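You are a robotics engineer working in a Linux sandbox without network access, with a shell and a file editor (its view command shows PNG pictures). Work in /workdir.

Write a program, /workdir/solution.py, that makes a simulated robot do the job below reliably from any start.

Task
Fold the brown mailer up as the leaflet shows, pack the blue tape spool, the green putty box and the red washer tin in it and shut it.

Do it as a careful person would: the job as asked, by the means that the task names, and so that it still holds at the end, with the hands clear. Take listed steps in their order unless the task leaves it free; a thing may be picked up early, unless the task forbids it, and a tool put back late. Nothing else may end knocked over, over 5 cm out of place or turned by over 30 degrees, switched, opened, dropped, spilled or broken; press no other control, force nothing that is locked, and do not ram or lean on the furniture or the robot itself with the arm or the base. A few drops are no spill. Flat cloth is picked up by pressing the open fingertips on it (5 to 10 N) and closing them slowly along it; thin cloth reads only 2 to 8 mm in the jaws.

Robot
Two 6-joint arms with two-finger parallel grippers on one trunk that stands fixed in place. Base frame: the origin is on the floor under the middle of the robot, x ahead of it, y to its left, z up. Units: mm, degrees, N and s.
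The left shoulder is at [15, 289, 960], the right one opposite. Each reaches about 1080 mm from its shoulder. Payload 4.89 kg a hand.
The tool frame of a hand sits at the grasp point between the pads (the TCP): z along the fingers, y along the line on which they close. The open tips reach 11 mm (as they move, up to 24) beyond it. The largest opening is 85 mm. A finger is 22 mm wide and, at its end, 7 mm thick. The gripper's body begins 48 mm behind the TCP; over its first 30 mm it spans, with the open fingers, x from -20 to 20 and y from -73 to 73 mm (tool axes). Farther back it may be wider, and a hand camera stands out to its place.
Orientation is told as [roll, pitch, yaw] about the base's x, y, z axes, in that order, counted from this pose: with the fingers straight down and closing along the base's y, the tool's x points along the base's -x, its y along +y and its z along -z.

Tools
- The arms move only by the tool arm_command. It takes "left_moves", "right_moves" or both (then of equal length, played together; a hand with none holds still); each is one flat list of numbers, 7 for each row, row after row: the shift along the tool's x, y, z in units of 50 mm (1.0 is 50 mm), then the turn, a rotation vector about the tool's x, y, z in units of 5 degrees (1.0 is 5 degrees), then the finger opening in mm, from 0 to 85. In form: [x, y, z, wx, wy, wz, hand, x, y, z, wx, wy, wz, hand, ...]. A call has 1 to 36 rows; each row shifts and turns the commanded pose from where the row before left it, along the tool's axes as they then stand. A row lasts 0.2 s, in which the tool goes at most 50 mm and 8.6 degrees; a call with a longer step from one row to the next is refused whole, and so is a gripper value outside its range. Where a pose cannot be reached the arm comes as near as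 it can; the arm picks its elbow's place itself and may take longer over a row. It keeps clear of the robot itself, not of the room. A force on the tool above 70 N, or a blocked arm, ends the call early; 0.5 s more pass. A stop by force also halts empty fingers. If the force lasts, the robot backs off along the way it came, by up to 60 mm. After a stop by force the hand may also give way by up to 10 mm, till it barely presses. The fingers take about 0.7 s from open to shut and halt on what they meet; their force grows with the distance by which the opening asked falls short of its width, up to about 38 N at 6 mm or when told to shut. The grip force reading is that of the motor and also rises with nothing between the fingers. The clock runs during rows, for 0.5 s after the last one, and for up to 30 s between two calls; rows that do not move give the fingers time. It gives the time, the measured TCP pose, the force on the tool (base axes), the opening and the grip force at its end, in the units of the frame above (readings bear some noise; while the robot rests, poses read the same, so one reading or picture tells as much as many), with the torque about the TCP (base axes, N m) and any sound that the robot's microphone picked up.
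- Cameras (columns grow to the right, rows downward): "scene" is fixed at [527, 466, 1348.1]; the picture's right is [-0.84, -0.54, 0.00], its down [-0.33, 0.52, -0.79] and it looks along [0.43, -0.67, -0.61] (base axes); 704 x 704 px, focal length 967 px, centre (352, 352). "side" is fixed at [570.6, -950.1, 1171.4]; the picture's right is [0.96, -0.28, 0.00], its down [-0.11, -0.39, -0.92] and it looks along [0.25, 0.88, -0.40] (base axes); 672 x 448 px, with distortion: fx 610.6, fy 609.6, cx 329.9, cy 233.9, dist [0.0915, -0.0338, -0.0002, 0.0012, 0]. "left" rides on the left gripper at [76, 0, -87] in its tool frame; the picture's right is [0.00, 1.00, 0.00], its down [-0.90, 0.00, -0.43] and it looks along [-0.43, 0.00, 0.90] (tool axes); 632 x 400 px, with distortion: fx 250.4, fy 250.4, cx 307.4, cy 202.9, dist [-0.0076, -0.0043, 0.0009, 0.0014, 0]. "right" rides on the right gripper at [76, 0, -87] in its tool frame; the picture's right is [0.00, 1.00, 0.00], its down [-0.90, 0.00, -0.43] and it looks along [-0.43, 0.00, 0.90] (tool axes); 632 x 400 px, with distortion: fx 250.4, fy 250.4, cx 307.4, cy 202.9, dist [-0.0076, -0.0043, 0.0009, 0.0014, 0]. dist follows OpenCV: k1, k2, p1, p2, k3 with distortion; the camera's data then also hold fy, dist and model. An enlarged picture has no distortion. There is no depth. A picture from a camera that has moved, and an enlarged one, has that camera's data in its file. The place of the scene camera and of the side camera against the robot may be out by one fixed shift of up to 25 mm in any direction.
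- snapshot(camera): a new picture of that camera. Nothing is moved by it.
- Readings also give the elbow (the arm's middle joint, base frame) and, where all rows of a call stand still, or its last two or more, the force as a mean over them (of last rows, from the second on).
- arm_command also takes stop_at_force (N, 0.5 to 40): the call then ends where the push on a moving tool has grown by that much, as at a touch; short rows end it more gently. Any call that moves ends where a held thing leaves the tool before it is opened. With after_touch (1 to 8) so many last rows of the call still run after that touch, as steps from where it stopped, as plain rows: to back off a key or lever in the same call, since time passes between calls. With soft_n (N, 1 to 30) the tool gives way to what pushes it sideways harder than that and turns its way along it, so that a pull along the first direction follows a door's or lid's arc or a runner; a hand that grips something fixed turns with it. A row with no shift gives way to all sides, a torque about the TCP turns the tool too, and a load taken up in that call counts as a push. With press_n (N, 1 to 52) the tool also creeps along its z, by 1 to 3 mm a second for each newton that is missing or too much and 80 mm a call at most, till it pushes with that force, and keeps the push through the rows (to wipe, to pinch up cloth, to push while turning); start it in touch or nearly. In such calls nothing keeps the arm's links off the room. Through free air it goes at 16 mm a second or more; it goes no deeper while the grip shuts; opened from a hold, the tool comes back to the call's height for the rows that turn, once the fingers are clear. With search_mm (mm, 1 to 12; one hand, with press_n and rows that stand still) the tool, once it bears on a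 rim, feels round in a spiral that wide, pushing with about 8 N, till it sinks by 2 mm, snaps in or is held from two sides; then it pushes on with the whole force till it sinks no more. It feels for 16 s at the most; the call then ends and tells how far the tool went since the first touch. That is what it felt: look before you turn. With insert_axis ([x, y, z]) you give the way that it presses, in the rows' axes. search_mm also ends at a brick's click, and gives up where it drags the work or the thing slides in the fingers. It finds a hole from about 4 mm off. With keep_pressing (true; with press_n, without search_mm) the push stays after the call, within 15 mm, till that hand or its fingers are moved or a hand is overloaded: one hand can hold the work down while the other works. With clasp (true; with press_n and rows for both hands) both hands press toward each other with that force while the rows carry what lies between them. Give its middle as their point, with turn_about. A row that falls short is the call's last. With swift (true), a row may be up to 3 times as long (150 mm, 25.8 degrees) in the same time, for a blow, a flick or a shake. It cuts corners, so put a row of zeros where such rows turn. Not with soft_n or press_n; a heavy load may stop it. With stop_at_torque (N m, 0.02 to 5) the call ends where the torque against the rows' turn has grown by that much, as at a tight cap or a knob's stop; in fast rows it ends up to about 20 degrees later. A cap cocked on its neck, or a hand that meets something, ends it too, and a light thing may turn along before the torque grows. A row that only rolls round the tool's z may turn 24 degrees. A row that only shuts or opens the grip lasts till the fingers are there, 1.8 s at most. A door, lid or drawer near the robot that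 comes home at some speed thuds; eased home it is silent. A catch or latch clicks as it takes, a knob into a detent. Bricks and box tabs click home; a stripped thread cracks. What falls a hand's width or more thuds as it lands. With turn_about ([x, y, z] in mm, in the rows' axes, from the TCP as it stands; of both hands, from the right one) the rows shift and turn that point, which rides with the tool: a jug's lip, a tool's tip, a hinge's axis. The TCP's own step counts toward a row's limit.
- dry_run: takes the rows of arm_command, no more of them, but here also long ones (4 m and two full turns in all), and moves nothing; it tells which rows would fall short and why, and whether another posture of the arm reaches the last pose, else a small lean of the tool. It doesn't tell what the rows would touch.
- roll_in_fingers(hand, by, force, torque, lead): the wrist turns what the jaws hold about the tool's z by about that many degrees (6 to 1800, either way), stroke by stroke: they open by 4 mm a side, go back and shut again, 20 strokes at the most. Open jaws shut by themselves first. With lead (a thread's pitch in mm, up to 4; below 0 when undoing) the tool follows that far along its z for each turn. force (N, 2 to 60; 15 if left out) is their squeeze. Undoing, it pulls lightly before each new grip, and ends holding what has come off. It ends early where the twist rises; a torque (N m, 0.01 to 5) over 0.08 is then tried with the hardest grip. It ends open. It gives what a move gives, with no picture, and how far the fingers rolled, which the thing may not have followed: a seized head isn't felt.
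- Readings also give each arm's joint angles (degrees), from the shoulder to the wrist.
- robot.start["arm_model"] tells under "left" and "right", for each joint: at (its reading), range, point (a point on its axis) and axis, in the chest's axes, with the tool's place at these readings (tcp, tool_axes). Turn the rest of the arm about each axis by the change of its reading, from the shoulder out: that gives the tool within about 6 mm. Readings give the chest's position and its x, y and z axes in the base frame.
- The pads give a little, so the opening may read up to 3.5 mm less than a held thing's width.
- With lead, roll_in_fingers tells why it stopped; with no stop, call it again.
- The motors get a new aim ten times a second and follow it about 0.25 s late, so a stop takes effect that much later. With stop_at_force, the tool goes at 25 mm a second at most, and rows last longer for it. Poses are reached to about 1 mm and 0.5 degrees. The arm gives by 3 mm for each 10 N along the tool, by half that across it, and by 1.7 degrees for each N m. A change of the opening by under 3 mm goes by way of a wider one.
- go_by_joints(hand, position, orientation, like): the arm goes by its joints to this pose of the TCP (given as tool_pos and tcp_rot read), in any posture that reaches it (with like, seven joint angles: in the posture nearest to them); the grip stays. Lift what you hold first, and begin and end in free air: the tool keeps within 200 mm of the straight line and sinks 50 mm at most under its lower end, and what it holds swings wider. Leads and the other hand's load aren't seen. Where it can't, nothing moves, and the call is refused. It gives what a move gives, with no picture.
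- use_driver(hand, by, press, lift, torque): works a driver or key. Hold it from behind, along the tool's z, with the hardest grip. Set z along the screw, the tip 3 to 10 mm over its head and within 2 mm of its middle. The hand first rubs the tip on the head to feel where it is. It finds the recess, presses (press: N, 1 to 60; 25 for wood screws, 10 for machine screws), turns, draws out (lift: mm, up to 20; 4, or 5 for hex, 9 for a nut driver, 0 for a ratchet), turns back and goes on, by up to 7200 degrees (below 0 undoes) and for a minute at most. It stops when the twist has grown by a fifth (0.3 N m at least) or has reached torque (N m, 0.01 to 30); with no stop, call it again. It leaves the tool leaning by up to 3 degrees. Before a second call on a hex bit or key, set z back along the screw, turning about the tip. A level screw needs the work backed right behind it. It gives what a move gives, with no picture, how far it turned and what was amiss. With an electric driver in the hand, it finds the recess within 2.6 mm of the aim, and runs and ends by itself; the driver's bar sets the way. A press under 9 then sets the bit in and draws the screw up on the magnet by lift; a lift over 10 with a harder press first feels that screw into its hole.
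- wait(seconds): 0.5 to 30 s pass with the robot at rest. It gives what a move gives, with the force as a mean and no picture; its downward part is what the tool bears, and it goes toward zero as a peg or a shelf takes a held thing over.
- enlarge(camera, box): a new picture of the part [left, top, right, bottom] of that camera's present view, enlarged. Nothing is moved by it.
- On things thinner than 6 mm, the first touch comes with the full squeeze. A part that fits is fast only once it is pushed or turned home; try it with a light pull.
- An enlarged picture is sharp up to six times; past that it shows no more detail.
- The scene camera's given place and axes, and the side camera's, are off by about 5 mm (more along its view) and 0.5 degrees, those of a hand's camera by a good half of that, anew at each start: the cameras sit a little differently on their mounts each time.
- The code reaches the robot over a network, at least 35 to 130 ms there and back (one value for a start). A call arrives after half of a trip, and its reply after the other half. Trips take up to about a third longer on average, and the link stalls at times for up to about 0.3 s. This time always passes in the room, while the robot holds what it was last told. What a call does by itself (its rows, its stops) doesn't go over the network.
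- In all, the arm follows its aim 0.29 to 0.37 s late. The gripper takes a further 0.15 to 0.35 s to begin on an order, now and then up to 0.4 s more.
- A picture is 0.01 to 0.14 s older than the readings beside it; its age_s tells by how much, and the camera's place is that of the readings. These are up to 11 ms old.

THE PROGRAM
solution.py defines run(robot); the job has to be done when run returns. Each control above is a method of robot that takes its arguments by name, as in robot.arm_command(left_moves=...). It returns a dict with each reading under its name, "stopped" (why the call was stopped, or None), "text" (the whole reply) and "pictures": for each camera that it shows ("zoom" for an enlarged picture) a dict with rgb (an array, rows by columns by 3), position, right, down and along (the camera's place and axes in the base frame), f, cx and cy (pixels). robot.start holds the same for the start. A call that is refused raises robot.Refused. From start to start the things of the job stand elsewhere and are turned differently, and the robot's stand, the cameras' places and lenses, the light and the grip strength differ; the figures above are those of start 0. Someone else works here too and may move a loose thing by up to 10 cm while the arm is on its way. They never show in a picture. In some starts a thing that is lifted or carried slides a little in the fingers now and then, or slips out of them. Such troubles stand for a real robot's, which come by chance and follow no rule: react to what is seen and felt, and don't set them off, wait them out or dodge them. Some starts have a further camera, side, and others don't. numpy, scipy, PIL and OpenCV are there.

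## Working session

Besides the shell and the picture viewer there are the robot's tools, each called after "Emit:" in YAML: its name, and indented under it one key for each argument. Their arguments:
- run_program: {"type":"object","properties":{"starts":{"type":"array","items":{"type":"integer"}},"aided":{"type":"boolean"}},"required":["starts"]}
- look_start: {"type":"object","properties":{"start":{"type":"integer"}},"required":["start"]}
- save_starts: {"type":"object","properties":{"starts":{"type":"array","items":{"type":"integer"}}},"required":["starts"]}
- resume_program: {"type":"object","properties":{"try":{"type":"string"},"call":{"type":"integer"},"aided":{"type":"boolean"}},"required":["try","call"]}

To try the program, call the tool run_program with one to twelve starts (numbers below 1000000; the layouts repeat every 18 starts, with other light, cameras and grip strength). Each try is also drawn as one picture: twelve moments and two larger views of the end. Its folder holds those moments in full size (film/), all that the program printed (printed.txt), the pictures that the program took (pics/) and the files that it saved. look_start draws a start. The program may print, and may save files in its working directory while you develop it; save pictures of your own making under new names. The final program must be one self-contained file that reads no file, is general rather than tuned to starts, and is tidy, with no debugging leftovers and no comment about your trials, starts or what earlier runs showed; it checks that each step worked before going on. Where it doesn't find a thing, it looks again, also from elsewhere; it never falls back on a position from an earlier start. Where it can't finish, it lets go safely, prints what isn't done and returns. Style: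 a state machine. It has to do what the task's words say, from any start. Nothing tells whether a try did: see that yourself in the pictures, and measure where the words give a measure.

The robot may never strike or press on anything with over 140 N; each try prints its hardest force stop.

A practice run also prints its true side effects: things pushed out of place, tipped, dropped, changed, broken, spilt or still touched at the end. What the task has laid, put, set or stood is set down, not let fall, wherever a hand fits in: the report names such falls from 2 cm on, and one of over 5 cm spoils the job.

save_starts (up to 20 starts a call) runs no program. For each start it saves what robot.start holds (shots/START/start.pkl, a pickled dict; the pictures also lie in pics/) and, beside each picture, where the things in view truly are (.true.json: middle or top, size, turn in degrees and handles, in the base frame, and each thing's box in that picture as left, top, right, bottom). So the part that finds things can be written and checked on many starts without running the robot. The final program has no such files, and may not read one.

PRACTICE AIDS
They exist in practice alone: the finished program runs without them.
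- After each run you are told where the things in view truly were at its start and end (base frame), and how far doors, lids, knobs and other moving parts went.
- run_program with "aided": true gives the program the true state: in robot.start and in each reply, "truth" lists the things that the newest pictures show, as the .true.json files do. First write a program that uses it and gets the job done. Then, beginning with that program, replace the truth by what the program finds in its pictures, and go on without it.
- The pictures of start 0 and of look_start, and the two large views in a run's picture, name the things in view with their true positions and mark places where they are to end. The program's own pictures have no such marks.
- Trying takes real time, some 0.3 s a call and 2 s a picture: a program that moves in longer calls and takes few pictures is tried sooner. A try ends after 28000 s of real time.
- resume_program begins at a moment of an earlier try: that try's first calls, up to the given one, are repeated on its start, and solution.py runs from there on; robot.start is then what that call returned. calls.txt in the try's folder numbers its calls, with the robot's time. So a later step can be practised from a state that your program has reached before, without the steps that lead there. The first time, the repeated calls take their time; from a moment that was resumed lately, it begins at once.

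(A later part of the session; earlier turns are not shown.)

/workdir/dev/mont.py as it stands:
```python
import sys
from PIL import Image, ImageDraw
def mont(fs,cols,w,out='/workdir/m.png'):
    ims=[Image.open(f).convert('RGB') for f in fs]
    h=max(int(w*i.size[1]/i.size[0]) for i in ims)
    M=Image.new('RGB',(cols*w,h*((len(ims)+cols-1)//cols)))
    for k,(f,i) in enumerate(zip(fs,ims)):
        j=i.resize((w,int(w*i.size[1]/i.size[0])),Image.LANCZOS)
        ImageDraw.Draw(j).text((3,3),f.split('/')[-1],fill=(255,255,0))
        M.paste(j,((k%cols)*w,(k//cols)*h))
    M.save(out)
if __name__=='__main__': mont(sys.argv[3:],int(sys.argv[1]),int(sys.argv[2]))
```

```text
truly, at the start (base frame, mm): brown mailer middle [718.0, -131.0, 721.0], turned -71.0 degrees; blue tape spool middle [885.0, 96.0, 728.0], turned 58.0 degrees; brown mailer inside top [722.0, -130.0, 723.0], turned -71.0 degrees; green putty box middle [876.0, -330.0, 729.0], turned -165.0 degrees; red washer tin middle [900.0, 181.0, 728.0], turned 166.0 degrees; brown mailer right front ear middle [678.0, -265.0, 721.0], turned to -0.0 degrees (shut 90.0, open 0.0); brown mailer right inner wall middle [778.0, -308.0, 721.0], turned to 0.0 degrees (shut 90.0, open 0.0); brown mailer right wall top middle [768.0, -277.0, 721.0], turned to 0.0 degrees (shut 90.0, open 0.0); brown mailer right outer wall middle [758.0, -247.0, 721.0], turned to -0.0 degrees (shut 90.0, open 0.0); brown mailer front wall middle [640.0, -158.0, 721.0], turned to 0.0 degrees (shut 90.0, open 0.0); brown mailer right back ear middle [832.0, -212.0, 721.0], turned to 0.0 degrees (shut 90.0, open 0.0); brown mailer left inner wall middle [658.0, 46.0, 721.0], turned to 0.0 degrees (shut 90.0, open 0.0); brown mailer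 left wall top middle [668.0, 16.0, 721.0], turned to 0.0 degrees (shut 90.0, open 0.0); brown mailer left front ear middle [604.0, -50.0, 721.0], turned to -0.0 degrees (shut 90.0, open 0.0); brown mailer left outer wall middle [679.0, -15.0, 721.0], turned to -0.0 degrees (shut 90.0, open 0.0); brown mailer back wall middle [797.0, -104.0, 721.0], turned to -0.0 degrees (shut 90.0, open 0.0)
truly, at the end (base frame, mm): brown mailer middle [718.0, -131.0, 721.0], turned -71.0 degrees; blue tape spool middle [885.0, 96.0, 728.0], turned 58.0 degrees; brown mailer inside top [722.0, -130.0, 723.0], turned -71.0 degrees; green putty box middle [876.0, -330.0, 729.0], turned -165.0 degrees; red washer tin middle [900.0, 181.0, 728.0], turned 166.0 degrees; brown mailer left back ear middle [759.0, 3.0, 721.0], turned to 0.0 degrees (shut 90.0, open 0.0); brown mailer left lid wing middle [841.0, 20.0, 721.0], turned to 0.0 degrees (shut 90.0, open 0.0); brown mailer left inner wall middle [658.0, 46.0, 721.0], turned to 0.0 degrees (shut 90.0, open 0.0); brown mailer left wall top middle [668.0, 16.0, 721.0], turned to 0.0 degrees (shut 90.0, open 0.0); brown mailer left outer wall middle [679.0, -15.0, 721.0], turned to -0.0 degrees (shut 90.0, open 0.0); brown mailer back wall middle [797.0, -104.0, 721.0], turned to -0.0 degrees (shut 90.0, open 0.0); brown mailer lid middle [874.0, -78.0, 721.0], turned to -0.0 degrees (shut 90.0, open 0.0); brown mailer left front ear middle [604.0, -50.0, 721.0], turned to -0.0 degrees (shut 90.0, open 0.0); brown mailer tuck flap middle [947.0, -53.0, 721.0], turned to -0.0 degrees (shut 90.0, open 0.0); brown mailer right front ear middle [678.0, -265.0, 721.0], turned to -0.0 degrees (shut 90.0, open 0.0); brown mailer front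 wall middle [640.0, -158.0, 721.0], turned to 0.0 degrees (shut 90.0, open 0.0)
truly, parts that move: brown mailer right front ear turns from 90 (shut) to 0 (open) degrees: -0 at the start, -0 to -0 on the way, -0 at the end; brown mailer right inner wall turns from 90 (shut) to 0 (open) degrees: 0 at the start, 0 to 0 on the way, 0 at the end; brown mailer right wall top turns from 90 (shut) to 0 (open) degrees: 0 at the start, 0 to 0 on the way, 0 at the end; brown mailer right outer wall turns from 90 (shut) to 0 (open) degrees: -0 at the start, -0 to -0 on the way, -0 at the end; brown mailer front wall turns from 90 (shut) to 0 (open) degrees: 0 at the start, 0 to 0 on the way, 0 at the end; brown mailer right back ear turns from 90 (shut) to 0 (open) degrees: 0 at the start, 0 to 0 on the way, 0 at the end; brown mailer left inner wall turns from 90 (shut) to 0 (open) degrees: 0 at the start, 0 to 0 on the way, 0 at the end; brown mailer left wall top turns from 90 (shut) to 0 (open) degrees: 0 at the start, 0 to 0 on the way, 0 at the end
```

```bash
cd /workdir; ls -d runs/* | tail -12 | xargs; grep -h SHORT runs/03[4-9]*/log.txt runs/04*/log.txt | cut -c1-200; ls runs/034*/pics | xargs; python3 dev/mont.py 3 430 $(ls runs/037*/pics/*.png | grep -v 000_)
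```

```text
runs/034_start0 runs/034_start1 runs/034_start10 runs/034_start13 runs/034_start14 runs/034_start15 runs/034_start17 runs/034_start2 runs/034_start3 runs/034_start5 runs/034_start8 runs/034_start9
SHORT ['left hand out of reach, approached as far as the arm can: row 10 (row 10: joint 3 at its end (1 is at the shoulder); short by 21.0 mm and 1.0 degrees)']
SHORT ['left hand out of reach, approached as far as the arm can: row 10 (row 10: joint 3 at its end (1 is at the shoulder); short by 21.0 mm and 1.0 degrees)']
SHORT ['left hand out of reach, approached as far as the arm can: row 10 (row 10: joint 3 at its end (1 is at the shoulder); short by 21.0 mm and 1.0 degrees)']
SHORT ['left hand out of reach, approached as far as the arm can: row 10 (row 10: joint 3 at its end (1 is at the shoulder); short by 21.0 mm and 1.0 degrees)']
SHORT ['left hand out of reach, approached as far as the arm can: row 10 (row 10: joint 3 at its end (1 is at the shoulder); short by 21.0 mm and 1.0 degrees)']
SHORT ['left hand out of reach, approached as far as the arm can: row 10 (row 10: joint 3 at its end (1 is at the shoulder); short by 21.0 mm and 1.0 degrees)']
SHORT ['left hand out of reach, approached as far as the arm can: row 10 (row 10: joint 3 at its end (1 is at the shoulder); short by 21.0 mm and 1.0 degrees)']
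SHORT ['left hand out of reach, approached as far as the arm can: row 10 (row 10: joint 3 at its end (1 is at the shoulder); short by 21.0 mm and 1.0 degrees)']
SHORT ['left hand out of reach, approached as far as the arm can: row 10 (row 10: joint 3 at its end (1 is at the shoulder); short by 23.0 mm and 1.0 degrees)']
SHORT ['left hand out of reach, approached as far as the arm can: row 10 (row 10: joint 3 at its end (1 is at the shoulder); short by 21.0 mm and 1.0 degrees)']
SHORT ['left hand out of reach, approached as far as the arm can: row 10 (row 10: joint 3 at its end (1 is at the shoulder); short by 21.0 mm and 1.0 degrees)']
SHORT ['left hand out of reach, approached as far as the arm can: row 10 (row 10: joint 3 at its end (1 is at the shoulder); short by 20.0 mm and 1.0 degrees)']
runs/034_start0/pics: 000_left.json 000_left.png 000_right.json 000_right.png 000_scene.json 000_scene.png 000_side.json 000_side.png 002_right.json 002_right.png runs/034_start1/pics: 000_left.json 000_left.png 000_right.json 000_right.png 000_scene.json 000_scene.png 000_side.json 000_side.png 002_right.json 002_right.png runs/034_start10/pics: 000_left.json 000_left.png 000_right.json 000_right.png 000_scene.json 000_scene.png 000_side.json 000_side.png 002_right.json 002_right.png runs/034_start13/pics: 000_left.json 000_left.png 000_right.json 000_right.png 000_scene.json 000_scene.png 000_side.json 000_side.png 002_right.json 002_right.png runs/034_start14/pics: 000_left.json 000_left.png 000_right.json 000_right.png 000_scene.json 000_scene.png 000_side.json 000_side.png 002_right.json 002_right.png runs/034_start15/pics: 000_left.json 000_left.png 000_right.json 000_right.png 000_scene.json 000_scene.png 000_side.json 000_side.png 002_right.json 002_right.png runs/034_start17/pics: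 000_left.json 000_left.png 000_right.json 000_right.png 000_scene.json 000_scene.png 000_side.json 000_side.png 002_right.json 002_right.png runs/034_start2/pics: 000_left.json 000_left.png 000_right.json 000_right.png 000_scene.json 000_scene.png 000_side.json 000_side.png 002_right.json 002_right.png runs/034_start3/pics: 000_left.json 000_left.png 000_right.json 000_right.png 000_scene.json 000_scene.png 000_side.json 000_side.png 002_right.json 002_right.png runs/034_start5/pics: 000_left.json 000_left.png 000_right.json 000_right.png 000_scene.json 000_scene.png 000_side.json 000_side.png 002_right.json 002_right.png runs/034_start8/pics: 000_left.json 000_left.png 000_right.json 000_right.png 000_scene.json 000_scene.png 000_side.json 000_side.png 002_right.json 002_right.png runs/034_start9/pics: 000_left.json 000_left.png 000_right.json 000_right.png 000_scene.json 000_scene.png 000_side.json 000_side.png 002_right.json 002_right.pnggrep: runs/04*/log.txt: No such file or directory
ls: cannot access 'runs/037*/pics/*.png': No such file or directory
Traceback (most recent call last):
  File "/workdir/dev/mont.py", line 12, in <module>
    if __name__=='__main__': mont(sys.argv[3:],int(sys.argv[1]),int(sys.argv[2]))
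                             ~~~~^^^^^^^^^^^^^^^^^^^^^^^^^^^^^^^^^^^^^^^^^^^^^^^^
  File "/workdir/dev/mont.py", line 5, in mont
    h=max(int(w*i.size[1]/i.size[0]) for i in ims)
ValueError: max() iterable argument is empty
```

View /workdir/m.png

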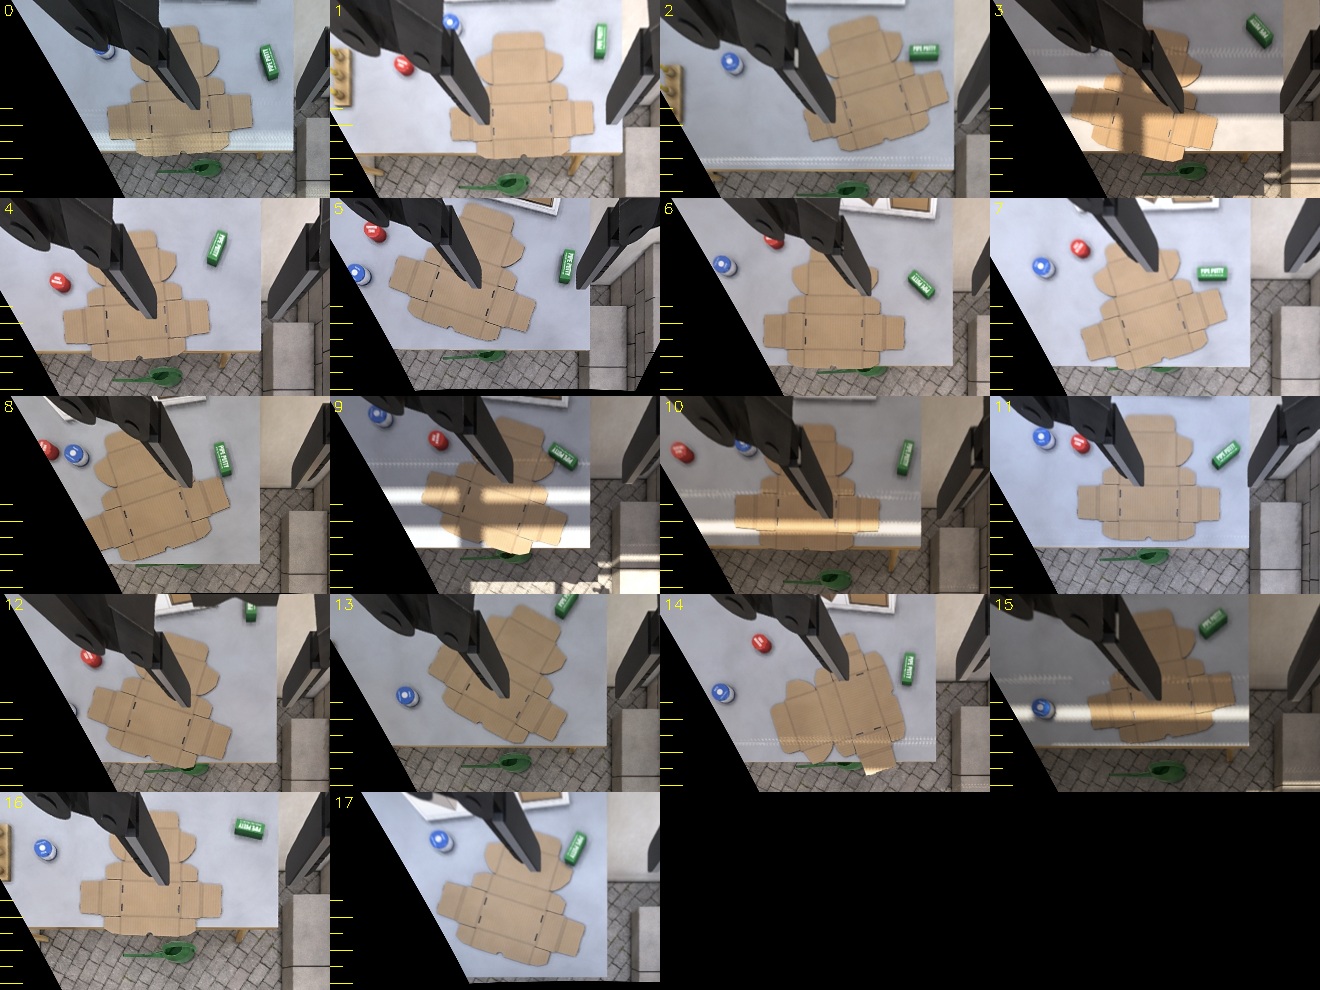

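```bash
cd /workdir; ls; ls dev; wc -l dev/*.py; cat dev/lib.py
```

```text
dev
m.png
m_scene.png
pics
runs
shots
solution.py
start0
e1.py
e10.py
e11.py
e12.py
e13.py
e14.py
e15.py
e16.py
e17.py
e18.py
e19.py
e2.py
e20.py
e21.py
e22.py
e23.py
e24.py
e3.py
e4.py
e5.py
e6.py
e7.py
e8.py
e9.py
l.sh
last.sh
lib.py
mk.sh
model.py
mont.py
rect.py
t1.py
t2.py
t3.py
t4.py
t5.py
t6.py
t7.py
t8.py
t9.py
   25 dev/e1.py
    8 dev/e10.py
   15 dev/e11.py
   14 dev/e12.py
    9 dev/e13.py
   20 dev/e14.py
   10 dev/e15.py
    5 dev/e16.py
   10 dev/e17.py
   12 dev/e18.py
    9 dev/e19.py
   19 dev/e2.py
   18 dev/e20.py
   18 dev/e21.py
   25 dev/e22.py
   18 dev/e23.py
   12 dev/e24.py
   23 dev/e3.py
   35 dev/e4.py
   13 dev/e5.py
   39 dev/e6.py
   19 dev/e7.py
   28 dev/e8.py
   18 dev/e9.py
  186 dev/lib.py
  189 dev/model.py
   12 dev/mont.py
   24 dev/rect.py
   14 dev/t1.py
   27 dev/t2.py
   14 dev/t3.py
   19 dev/t4.py
   14 dev/t5.py
    9 dev/t6.py
   14 dev/t7.py
   16 dev/t8.py
   12 dev/t9.py
  972 total
import time, json, pickle, re
import numpy as np
from scipy.spatial.transform import Rotation as Rot
np.set_printoptions(precision=1, suppress=True, linewidth=200)
_log=open('log.txt','a')
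def print(*a): _log.write(' '.join(str(x) for x in a)+'\n'); _log.flush()
R0 = np.diag([-1.0, 1.0, -1.0])
def V(*a): return np.array(a, float)
def unit(v): v=np.asarray(v,float); return v/np.linalg.norm(v)
def rx(a): return Rot.from_euler('x',a,degrees=True).as_matrix()
def ry(a): return Rot.from_euler('y',a,degrees=True).as_matrix()
def rz(a): return Rot.from_euler('z',a,degrees=True).as_matrix()
def rpy2R(r): return Rot.from_euler('xyz', r, degrees=True).as_matrix() @ R0
def R2rpy(R): return Rot.from_matrix(R @ R0).as_euler('xyz', degrees=True)
H=('left','right')
class Abort(Exception): pass
def run(robot):
    try: main(robot)
    except Abort: print('ABORT')
class Bot:
    def __init__(s, robot):
        s.r=robot; s.last=robot.start; s.cmd={}; s.grip={}
        for h in H:
            s.sync(h); s.grip[h]=min(85,max(0,s.last[h+'_width']))
            if s.grip[h]<4: s.grip[h]=0
    def pose(s,h): return np.array(s.last[h+'_tool_pos'],float), rpy2R(s.last[h+'_tcp_rot'])
    def sync(s,h): s.cmd[h]=s.pose(h)
    def force(s,h): return np.array(s.last[h+'_ft_force'])
    def dense(s,W,step,turn):
        cur={h:s.cmd[h]+(s.grip[h],) for h in W}; out=[]
        for i in range(max(len(w) for w in W.values())):
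            tg={}; k=1
            for h,w in W.items():
                p,R,g=w[min(i,len(w)-1)]
                tg[h]=(cur[h][0] if p is None else np.array(p,float),cur[h][1] if R is None else R,cur[h][2] if g is None else g)
                k=max(k,int(np.ceil(np.linalg.norm(tg[h][0]-cur[h][0])/step)),int(np.ceil(np.degrees(Rot.from_matrix(cur[h][1].T@tg[h][1]).magnitude())/turn)))
            for j in range(1,k+1):
                f=j/k; out.append({h:(cur[h][0]+f*(tg[h][0]-cur[h][0]),cur[h][1]@Rot.from_rotvec(f*Rot.from_matrix(cur[h][1].T@tg[h][1]).as_rotvec()).as_matrix(),cur[h][2]+f*(tg[h][2]-cur[h][2])) for h in W})
            cur=tg
        return out
    def path(s, left=None, right=None, step=40, turn=8, **kw):
        W={h:w for h,w in (('left',left),('right',right)) if w}
        todo=s.dense(W,step,turn)
        while todo:
            part=todo[:36]; args={}; via={h:[s.cmd[h]]+[d[h][:2] for d in part] for h in W}
            for h in W:
                args[h+'_moves']=[float(x) for (p0,Ra),d in zip(via[h],part) for x in (*(Ra.T@(d[h][0]-p0)/50),*(np.degrees(Rot.from_matrix(Ra.T@d[h][1]).as_rotvec())/5),d[h][2])]
            s.last=s.r.arm_command(**args,**kw); why=s.last['stopped']
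            for l in s.last["text"].split("\n"):
                if "sound" in l or "click" in l or "heard" in l: print("HEARD",l)
            if why:
                m=re.search(r'row (\d+)',why); i=int(m.group(1)) if m else len(part)
                for h in W:
                    s.sync(h); s.grip[h]=part[i-1][h][2]
                    if "row's line" in why:
                        pa,pb=via[h][i-1][0],via[h][i][0]; d=pb-pa
                        s.cmd[h]=(pa+unit(d)*(unit(d)@(s.cmd[h][0]-pa)),via[h][i][1]) if np.linalg.norm(d)>1e-6 else via[h][i]
                if 'left the tool' in why:
                    print('(left the tool)',why); todo=s.dense({h:[d[h] for d in todo[i-1:]] for h in W},49,8.5); continue
                if 'stop_at_force' in kw: return s.last
                print('STOP',why); s.show(); raise Abort()
            sh=[l for l in s.last['text'].split('\n') if 'short by' in l]
            if sh: print('SHORT',sh); s.show(); raise Abort()
            for h in W: s.cmd[h]=part[-1][h][:2]; s.grip[h]=part[-1][h][2]
            todo=todo[36:]
        return s.last
    def go(s,h,p=None,R=None,g=None,**kw): return s.path(**{h:[(p,R,g)]},**kw)
    def show(s,tag='',hs=H):
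        L=s.last
        print(tag,'t',L['t'],*[f"{h[0]}: {L[h+'_tool_pos']} {L[h+'_tcp_rot']} F{L[h+'_ft_force']} w{L[h+'_width']}" for h in hs], *[l for l in L['text'].split('\n') if 'sound' in l or 'short' in l or 'click' in l])
        if 'truth' in L: parts(L)
def parts(r,pr=True):
    T={t['name'].replace('brown mailer ',''):t for t in r['truth']}
    if pr: print('      T',T['brown mailer']['centre'],T['brown mailer']['yaw'],T['brown mailer']['tilt'],' '.join(''.join(w[0] for w in n.split())+'=%.0f'%t['now'] for n,t in sorted(T.items()) if 'now' in t and abs(t['now'])>=1))
    return T
def C(a): return np.cos(np.radians(a))
def S(a): return np.sin(np.radians(a))
def axes(z,x): z=unit(z); x=unit(x-z*(x@z)); return np.c_[x,np.cross(z,x),z]
def tipl(w): return 24.2-57*(1-np.sqrt(1-((w/2-5)/57)**2))
def tframe(b):
    T=parts(b.last,0); c=V(*T['brown mailer']['centre']); c[2]=720; return c,rz(T['brown mailer']['yaw']+90)
SIDE={'left':1,'right':-1}
OTHER={'left':'right','right':'left'}
def side(s,roll): return rpy2R([-s*roll,0,0])
def fwhold(c,M,s,a,r=45,v=45,lean=25):
    Q=M@ry(a); return c+M@V(-54,s*v,1.5)+Q@V(-r,0,0),Q@axes(V(C(lean),-s*S(lean),0),V(0,s,0))
def earpose(c,M,s,f,e,wall=90,r=36,z=22,roll=None):
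    # f=-1 front, +1 back
    R=M@side(s,roll or (45 if f>0 else 25)); off=np.interp(e,[0,60,90,120,150],[13,14,9,13,13])
    tp=V(f*(54+z/np.tan(np.radians(wall))),s*90,z)+r*V(-f*S(e),s*C(e),0)+off*V(f*C(e),s*S(e),0)
    return c+M@tp-24*R[:,2],R,0
def ang(b,n): return parts(b.last,0).get(n,{}).get('now')
def tippose(c,M,s,v,z,roll,w=0,u=0,finger=0):
    """middle of the tip (finger=0) or the pad face at the tip of the inner (+1) / outer (-1) finger at (v,z)"""
    R=M@side(s,roll); inward=-s*R[:,1]
    return c+M@V(u,s*v,z)-tipl(w)*R[:,2]-finger*w/2*inward,R,w
def rolled(c,M,s,a):
    """frame with side s lifted by a degrees about the opposite hinge"""
    Q=M@rx(s*a); pv=V(0,-s*93.4,0); return c+M@pv-Q@pv,Q
def bwpush(c,M,a,dv=0,do=0):
    f=lambda *y:np.interp(a,[0,45,90,130,155,180],y)
    be=f(0,5,35,45,45,45); R=M@ry(-min(a,90))@axes(V(-S(be),C(be),f(.12,.15,.15,.05,0,0)),V(0,0,1)); r=f(100,100,85,50,44,44); off=f(13,13,13,13,9,6.5)+do
    tp=c+M@V(54+r*C(a)+off*S(a),-f(90,90,80,50,30,30)-dv,1.5+r*S(a)-off*C(a))
    return tp-24*R[:,2],R,0
def do_ear(b,c,M,h,f,top=150):
    s=SIDE[h]; P=lambda e:earpose(c,M,s,f,e,90,z=15 if f>0 else 20)
    p,R,g=P(0); p=p+M@V(f*25,0,0)
    b.path(**{h:[(p-120*R[:,2],R,0),(p,R,0)]+[P(x) for x in np.arange(0,top+1,7.5)]+[P(top)]*2}); b.last=b.r.wait(seconds=5); b.show('ear%d'%f,[h])
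    b.path(**{h:[P(x) for x in np.arange(top,59,-15)]+[(P(60)[0]-70*R[:,2],R,0)]}); b.show('  rel',[])
def do_raise(b,c,M,h,hold):
    s=SIDE[h]; o=OTHER[h]
    T=lambda v,z,roll,w=0,f=0:tippose(c,M,s,v,z,roll,w,0,f)
    b.path(**{h:[T(250,100,50),T(250,16,50)]})
    b.path(**{o:[hold(*rolled(c,M,s,11))]},step=10,turn=3); b.show('rolled',[o])
    b.path(**{h:[T(195,16,50)]})
    b.path(**{o:[hold(c,M)],h:[T(197,20,50)]},step=10,turn=3); b.show('level',[h])
    def one(a): r=np.interp(a,[15,45,90],[105,105,95]); return T(93.4+r*C(a)+9*S(a),1.5+r*S(a)-9*C(a),np.interp(a,[15,90],[50,30]))
    b.path(**{h:[one(x) for x in np.arange(15,91,7.5)]}); b.show('up',[h])
def do_nudge(b,c,M,h):
    s=SIDE[h]; R=M@rz(-s*10)@side(s,55)
    P=lambda u,v:(c+M@V(u,s*v,110)-24*R[:,2],R,0)
    b.path(**{h:[P(20,190),P(110,190),P(110,80)]}); b.path(**{h:[P(54+13-15,80)]},step=8); b.show('nudge',[h])
    b.path(**{h:[P(80,80)]},step=4); b.path(**{h:[P(90,190)]}); b.show('  rel',[])

def do_wall(b,c,M,h):
    s=SIDE[h]; T=lambda v,z,roll,w=0,f=0:tippose(c,M,s,v,z,roll,w,0,f); W=46
    def two(a): r=38; return T(92-r*S(a)+9*C(a),59.5+r*C(a)+np.interp(a,[0,70],[0,4]),np.interp(a,[0,60,120],[30,30,15]),W,1)
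    b.path(**{h:[two(0)]*3+[two(x) for x in np.arange(0,121,7.5)]}); b.show('over',[h])
    for v,z,roll,w in ((58,32,8,40),(62,24,0,36),(68,20,0,30),(75,18,0,24),(81,18,0,17),(85,18,0,10.5)):
        b.path(**{h:[T(v,z,roll,w,1)]},step=5); b.show(w,[h])
    b.path(**{h:[T(90,18,0,30),T(90,18,0,30),T(90,75,0,30),T(88,75,0,0),T(88,75,0,0)]}); b.show('above',[h])
    b.path(**{h:[T(88,53,0)]},step=5); b.show('press',[h]); b.path(**{h:[T(88,75,0)]}); b.show('off',[h])
def letgo(b,h,w=24,d=70):
    p,R=b.cmd[h]; b.path(**{h:[(None,None,w),(None,None,w),(p-d*R[:,2],R,w)]})
def wallhold(c,M,s,w=0,z=25): return tippose(c,M,s,90,z,0,10)[:2]+(w,)
LH=V(56,0,58.8)
def flaphold(c,M,s,theta,phi=0,r=36,v=15,lean=25):
    K=LH+105*V(-S(phi),0,C(phi)); Q=M@ry(90-theta-phi)
    return c+M@(K+V(0,s*v,0))+Q@V(-r,s*r*np.tan(np.radians(lean))*.6,0),Q@axes(V(C(lean),-s*S(lean),0),V(0,s,0))
def wingpose(c,M,s,e,r=34,z=118):
    R=M@side(s,45); off=np.interp(e,[0,60,90,120,150],[13,14,9,13,13])
    tp=V(56,s*82.4,z)+r*V(-S(e),s*C(e),0)+off*V(C(e),s*S(e),0)
    return c+M@tp-24*R[:,2],R,0
def presshold(c,M,s,dz=0,w=60):
    R=M@axes(V(0,-s*S(35),-C(35)),V(0,s,0)); return c+M@V(0,s*96,59+dz)-tipl(w)*R[:,2],R,w
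def vgrip(c,M,phi,theta=None,a=45,b=33,v=10,w=85,tilt=0):
    L=V(-S(phi),0,C(phi)); K=LH+105*L+V(0,v,0); A=K-a*L+1.5*V(C(phi),0,S(phi))
    if theta is None: y=V(C(tilt),0,S(tilt))
    else:
        t=phi+theta; B=K+b*V(-S(t),0,C(t))+1.5*V(C(t),0,S(t)); w=np.linalg.norm(A-B); y=(A-B)/w
    R=M@axes(V(y[2],0,-y[0]),V(0,1,0)); return c+M@(A-y*w/2)-tipl(w)*R[:,2],R,w
def do_wing(b,c,M,h,top=153):
    s=SIDE[h]; P=lambda e:wingpose(c,M,s,e); p,R,g=P(0); p=p+M@V(20,0,0)
    b.path(**{h:[(p-120*R[:,2],R,0),(p,R,0)]+[P(x) for x in np.arange(0,top+1,7.5)]+[P(top)]*2}); b.last=b.r.wait(seconds=6); b.show('wing',[h])
    b.path(**{h:[P(x) for x in np.arange(top,59,-15)]+[(P(60)[0]-90*R[:,2],R,0)]}); b.show('  rel',[])
def pinch(b,h,pose,w=40,d=70):
    p,R=pose[:2]; b.path(**{h:[(p-d*R[:,2],R,w),(p,R,w),(p,R,0),(p,R,0)]})
def do_presshold(b,c,M,h):
    s=SIDE[h]; b.path(**{h:[presshold(c,M,s,40),presshold(c,M,s,8)]}); b.path(**{h:[presshold(c,M,s,-10)]},stop_at_force=4); b.show('touch',[h])
    b.go(h,b.cmd[h][0]-V(0,0,7),step=4); b.show('hold',[h])
def sidehold(c,M,s,u=-17,z=44,pitch=40):
    R=M@ry(-pitch)@R0; return c+M@V(u,s*90,z)-24*R[:,2],R
def vgrip(c,M,phi,theta=None,a=45,b=33,v=20,w=85,tilt=0,s=-1):
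    L=V(-S(phi),0,C(phi)); K=LH+105*L+V(0,s*v,0); A=K-a*L+1.5*V(C(phi),0,S(phi))
    if theta is None: y=V(C(tilt),0,S(tilt))
    else:
        t=phi+theta; B=K+b*V(-S(t),0,C(t))+1.5*V(C(t),0,S(t)); w=np.linalg.norm(A-B); y=(A-B)/w
    R=M@axes(V(y[2],0,-y[0]),V(0,s,0)); return c+M@(A-y*w/2)-tipl(w)*R[:,2],R,w
def vfix(c,M,phi,theta,w,b=35):
    a=brentq(lambda a:vgrip(c,M,phi,theta,a,b)[2]-w,5,90); return vgrip(c,M,phi,theta,a,b)[:2]+(w,)
from scipy.optimize import brentq
def tilted(c,M,g,ue=-30):
    Q=M@ry(-g); pv=V(ue,0,0); return c+M@pv-Q@pv,Q
def liftpose(c,M,a,out=0,do=0,r=181):
    R=M@rz(-8)@side(-1,55); off=np.interp(a,[0,30,60,90,120],[21,22,19,13,9])+do
    tp=V(54+r*C(a)+off*S(a),-58-out,1.5+r*S(a)-off*C(a))
    return c+M@tp-24*R[:,2],R,0
def overpose(c,M,a,out=0):
    f=lambda *y:np.interp(a,[50,90,130,155,180],y)
    d=unit(V(-f(.55,.5,.45,.45,.45),.7,-f(.3,.5,.6,.6,.6))); R=M@axes(d,V(-1,0,0)*S(min(a,110))+V(0,0,1)*C(min(a,110)))
    r=f(85,80,50,44,44); off=f(14,13,12,9,6.5)
    tp=V(54+r*C(a)+off*S(a),-f(75,70,45,30,30)-out,1.5+r*S(a)-off*C(a))
    return c+M@tp-24*R[:,2],R,0
CAMP=V(76,0,-87)
def lookpose(target,height,yaw=0,pitch=12,ahead=0):
    R=rz(yaw)@ry(pitch)@R0; eye=target+rz(yaw)@V(-ahead,0,height); return eye-R@CAMP,R,85
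```

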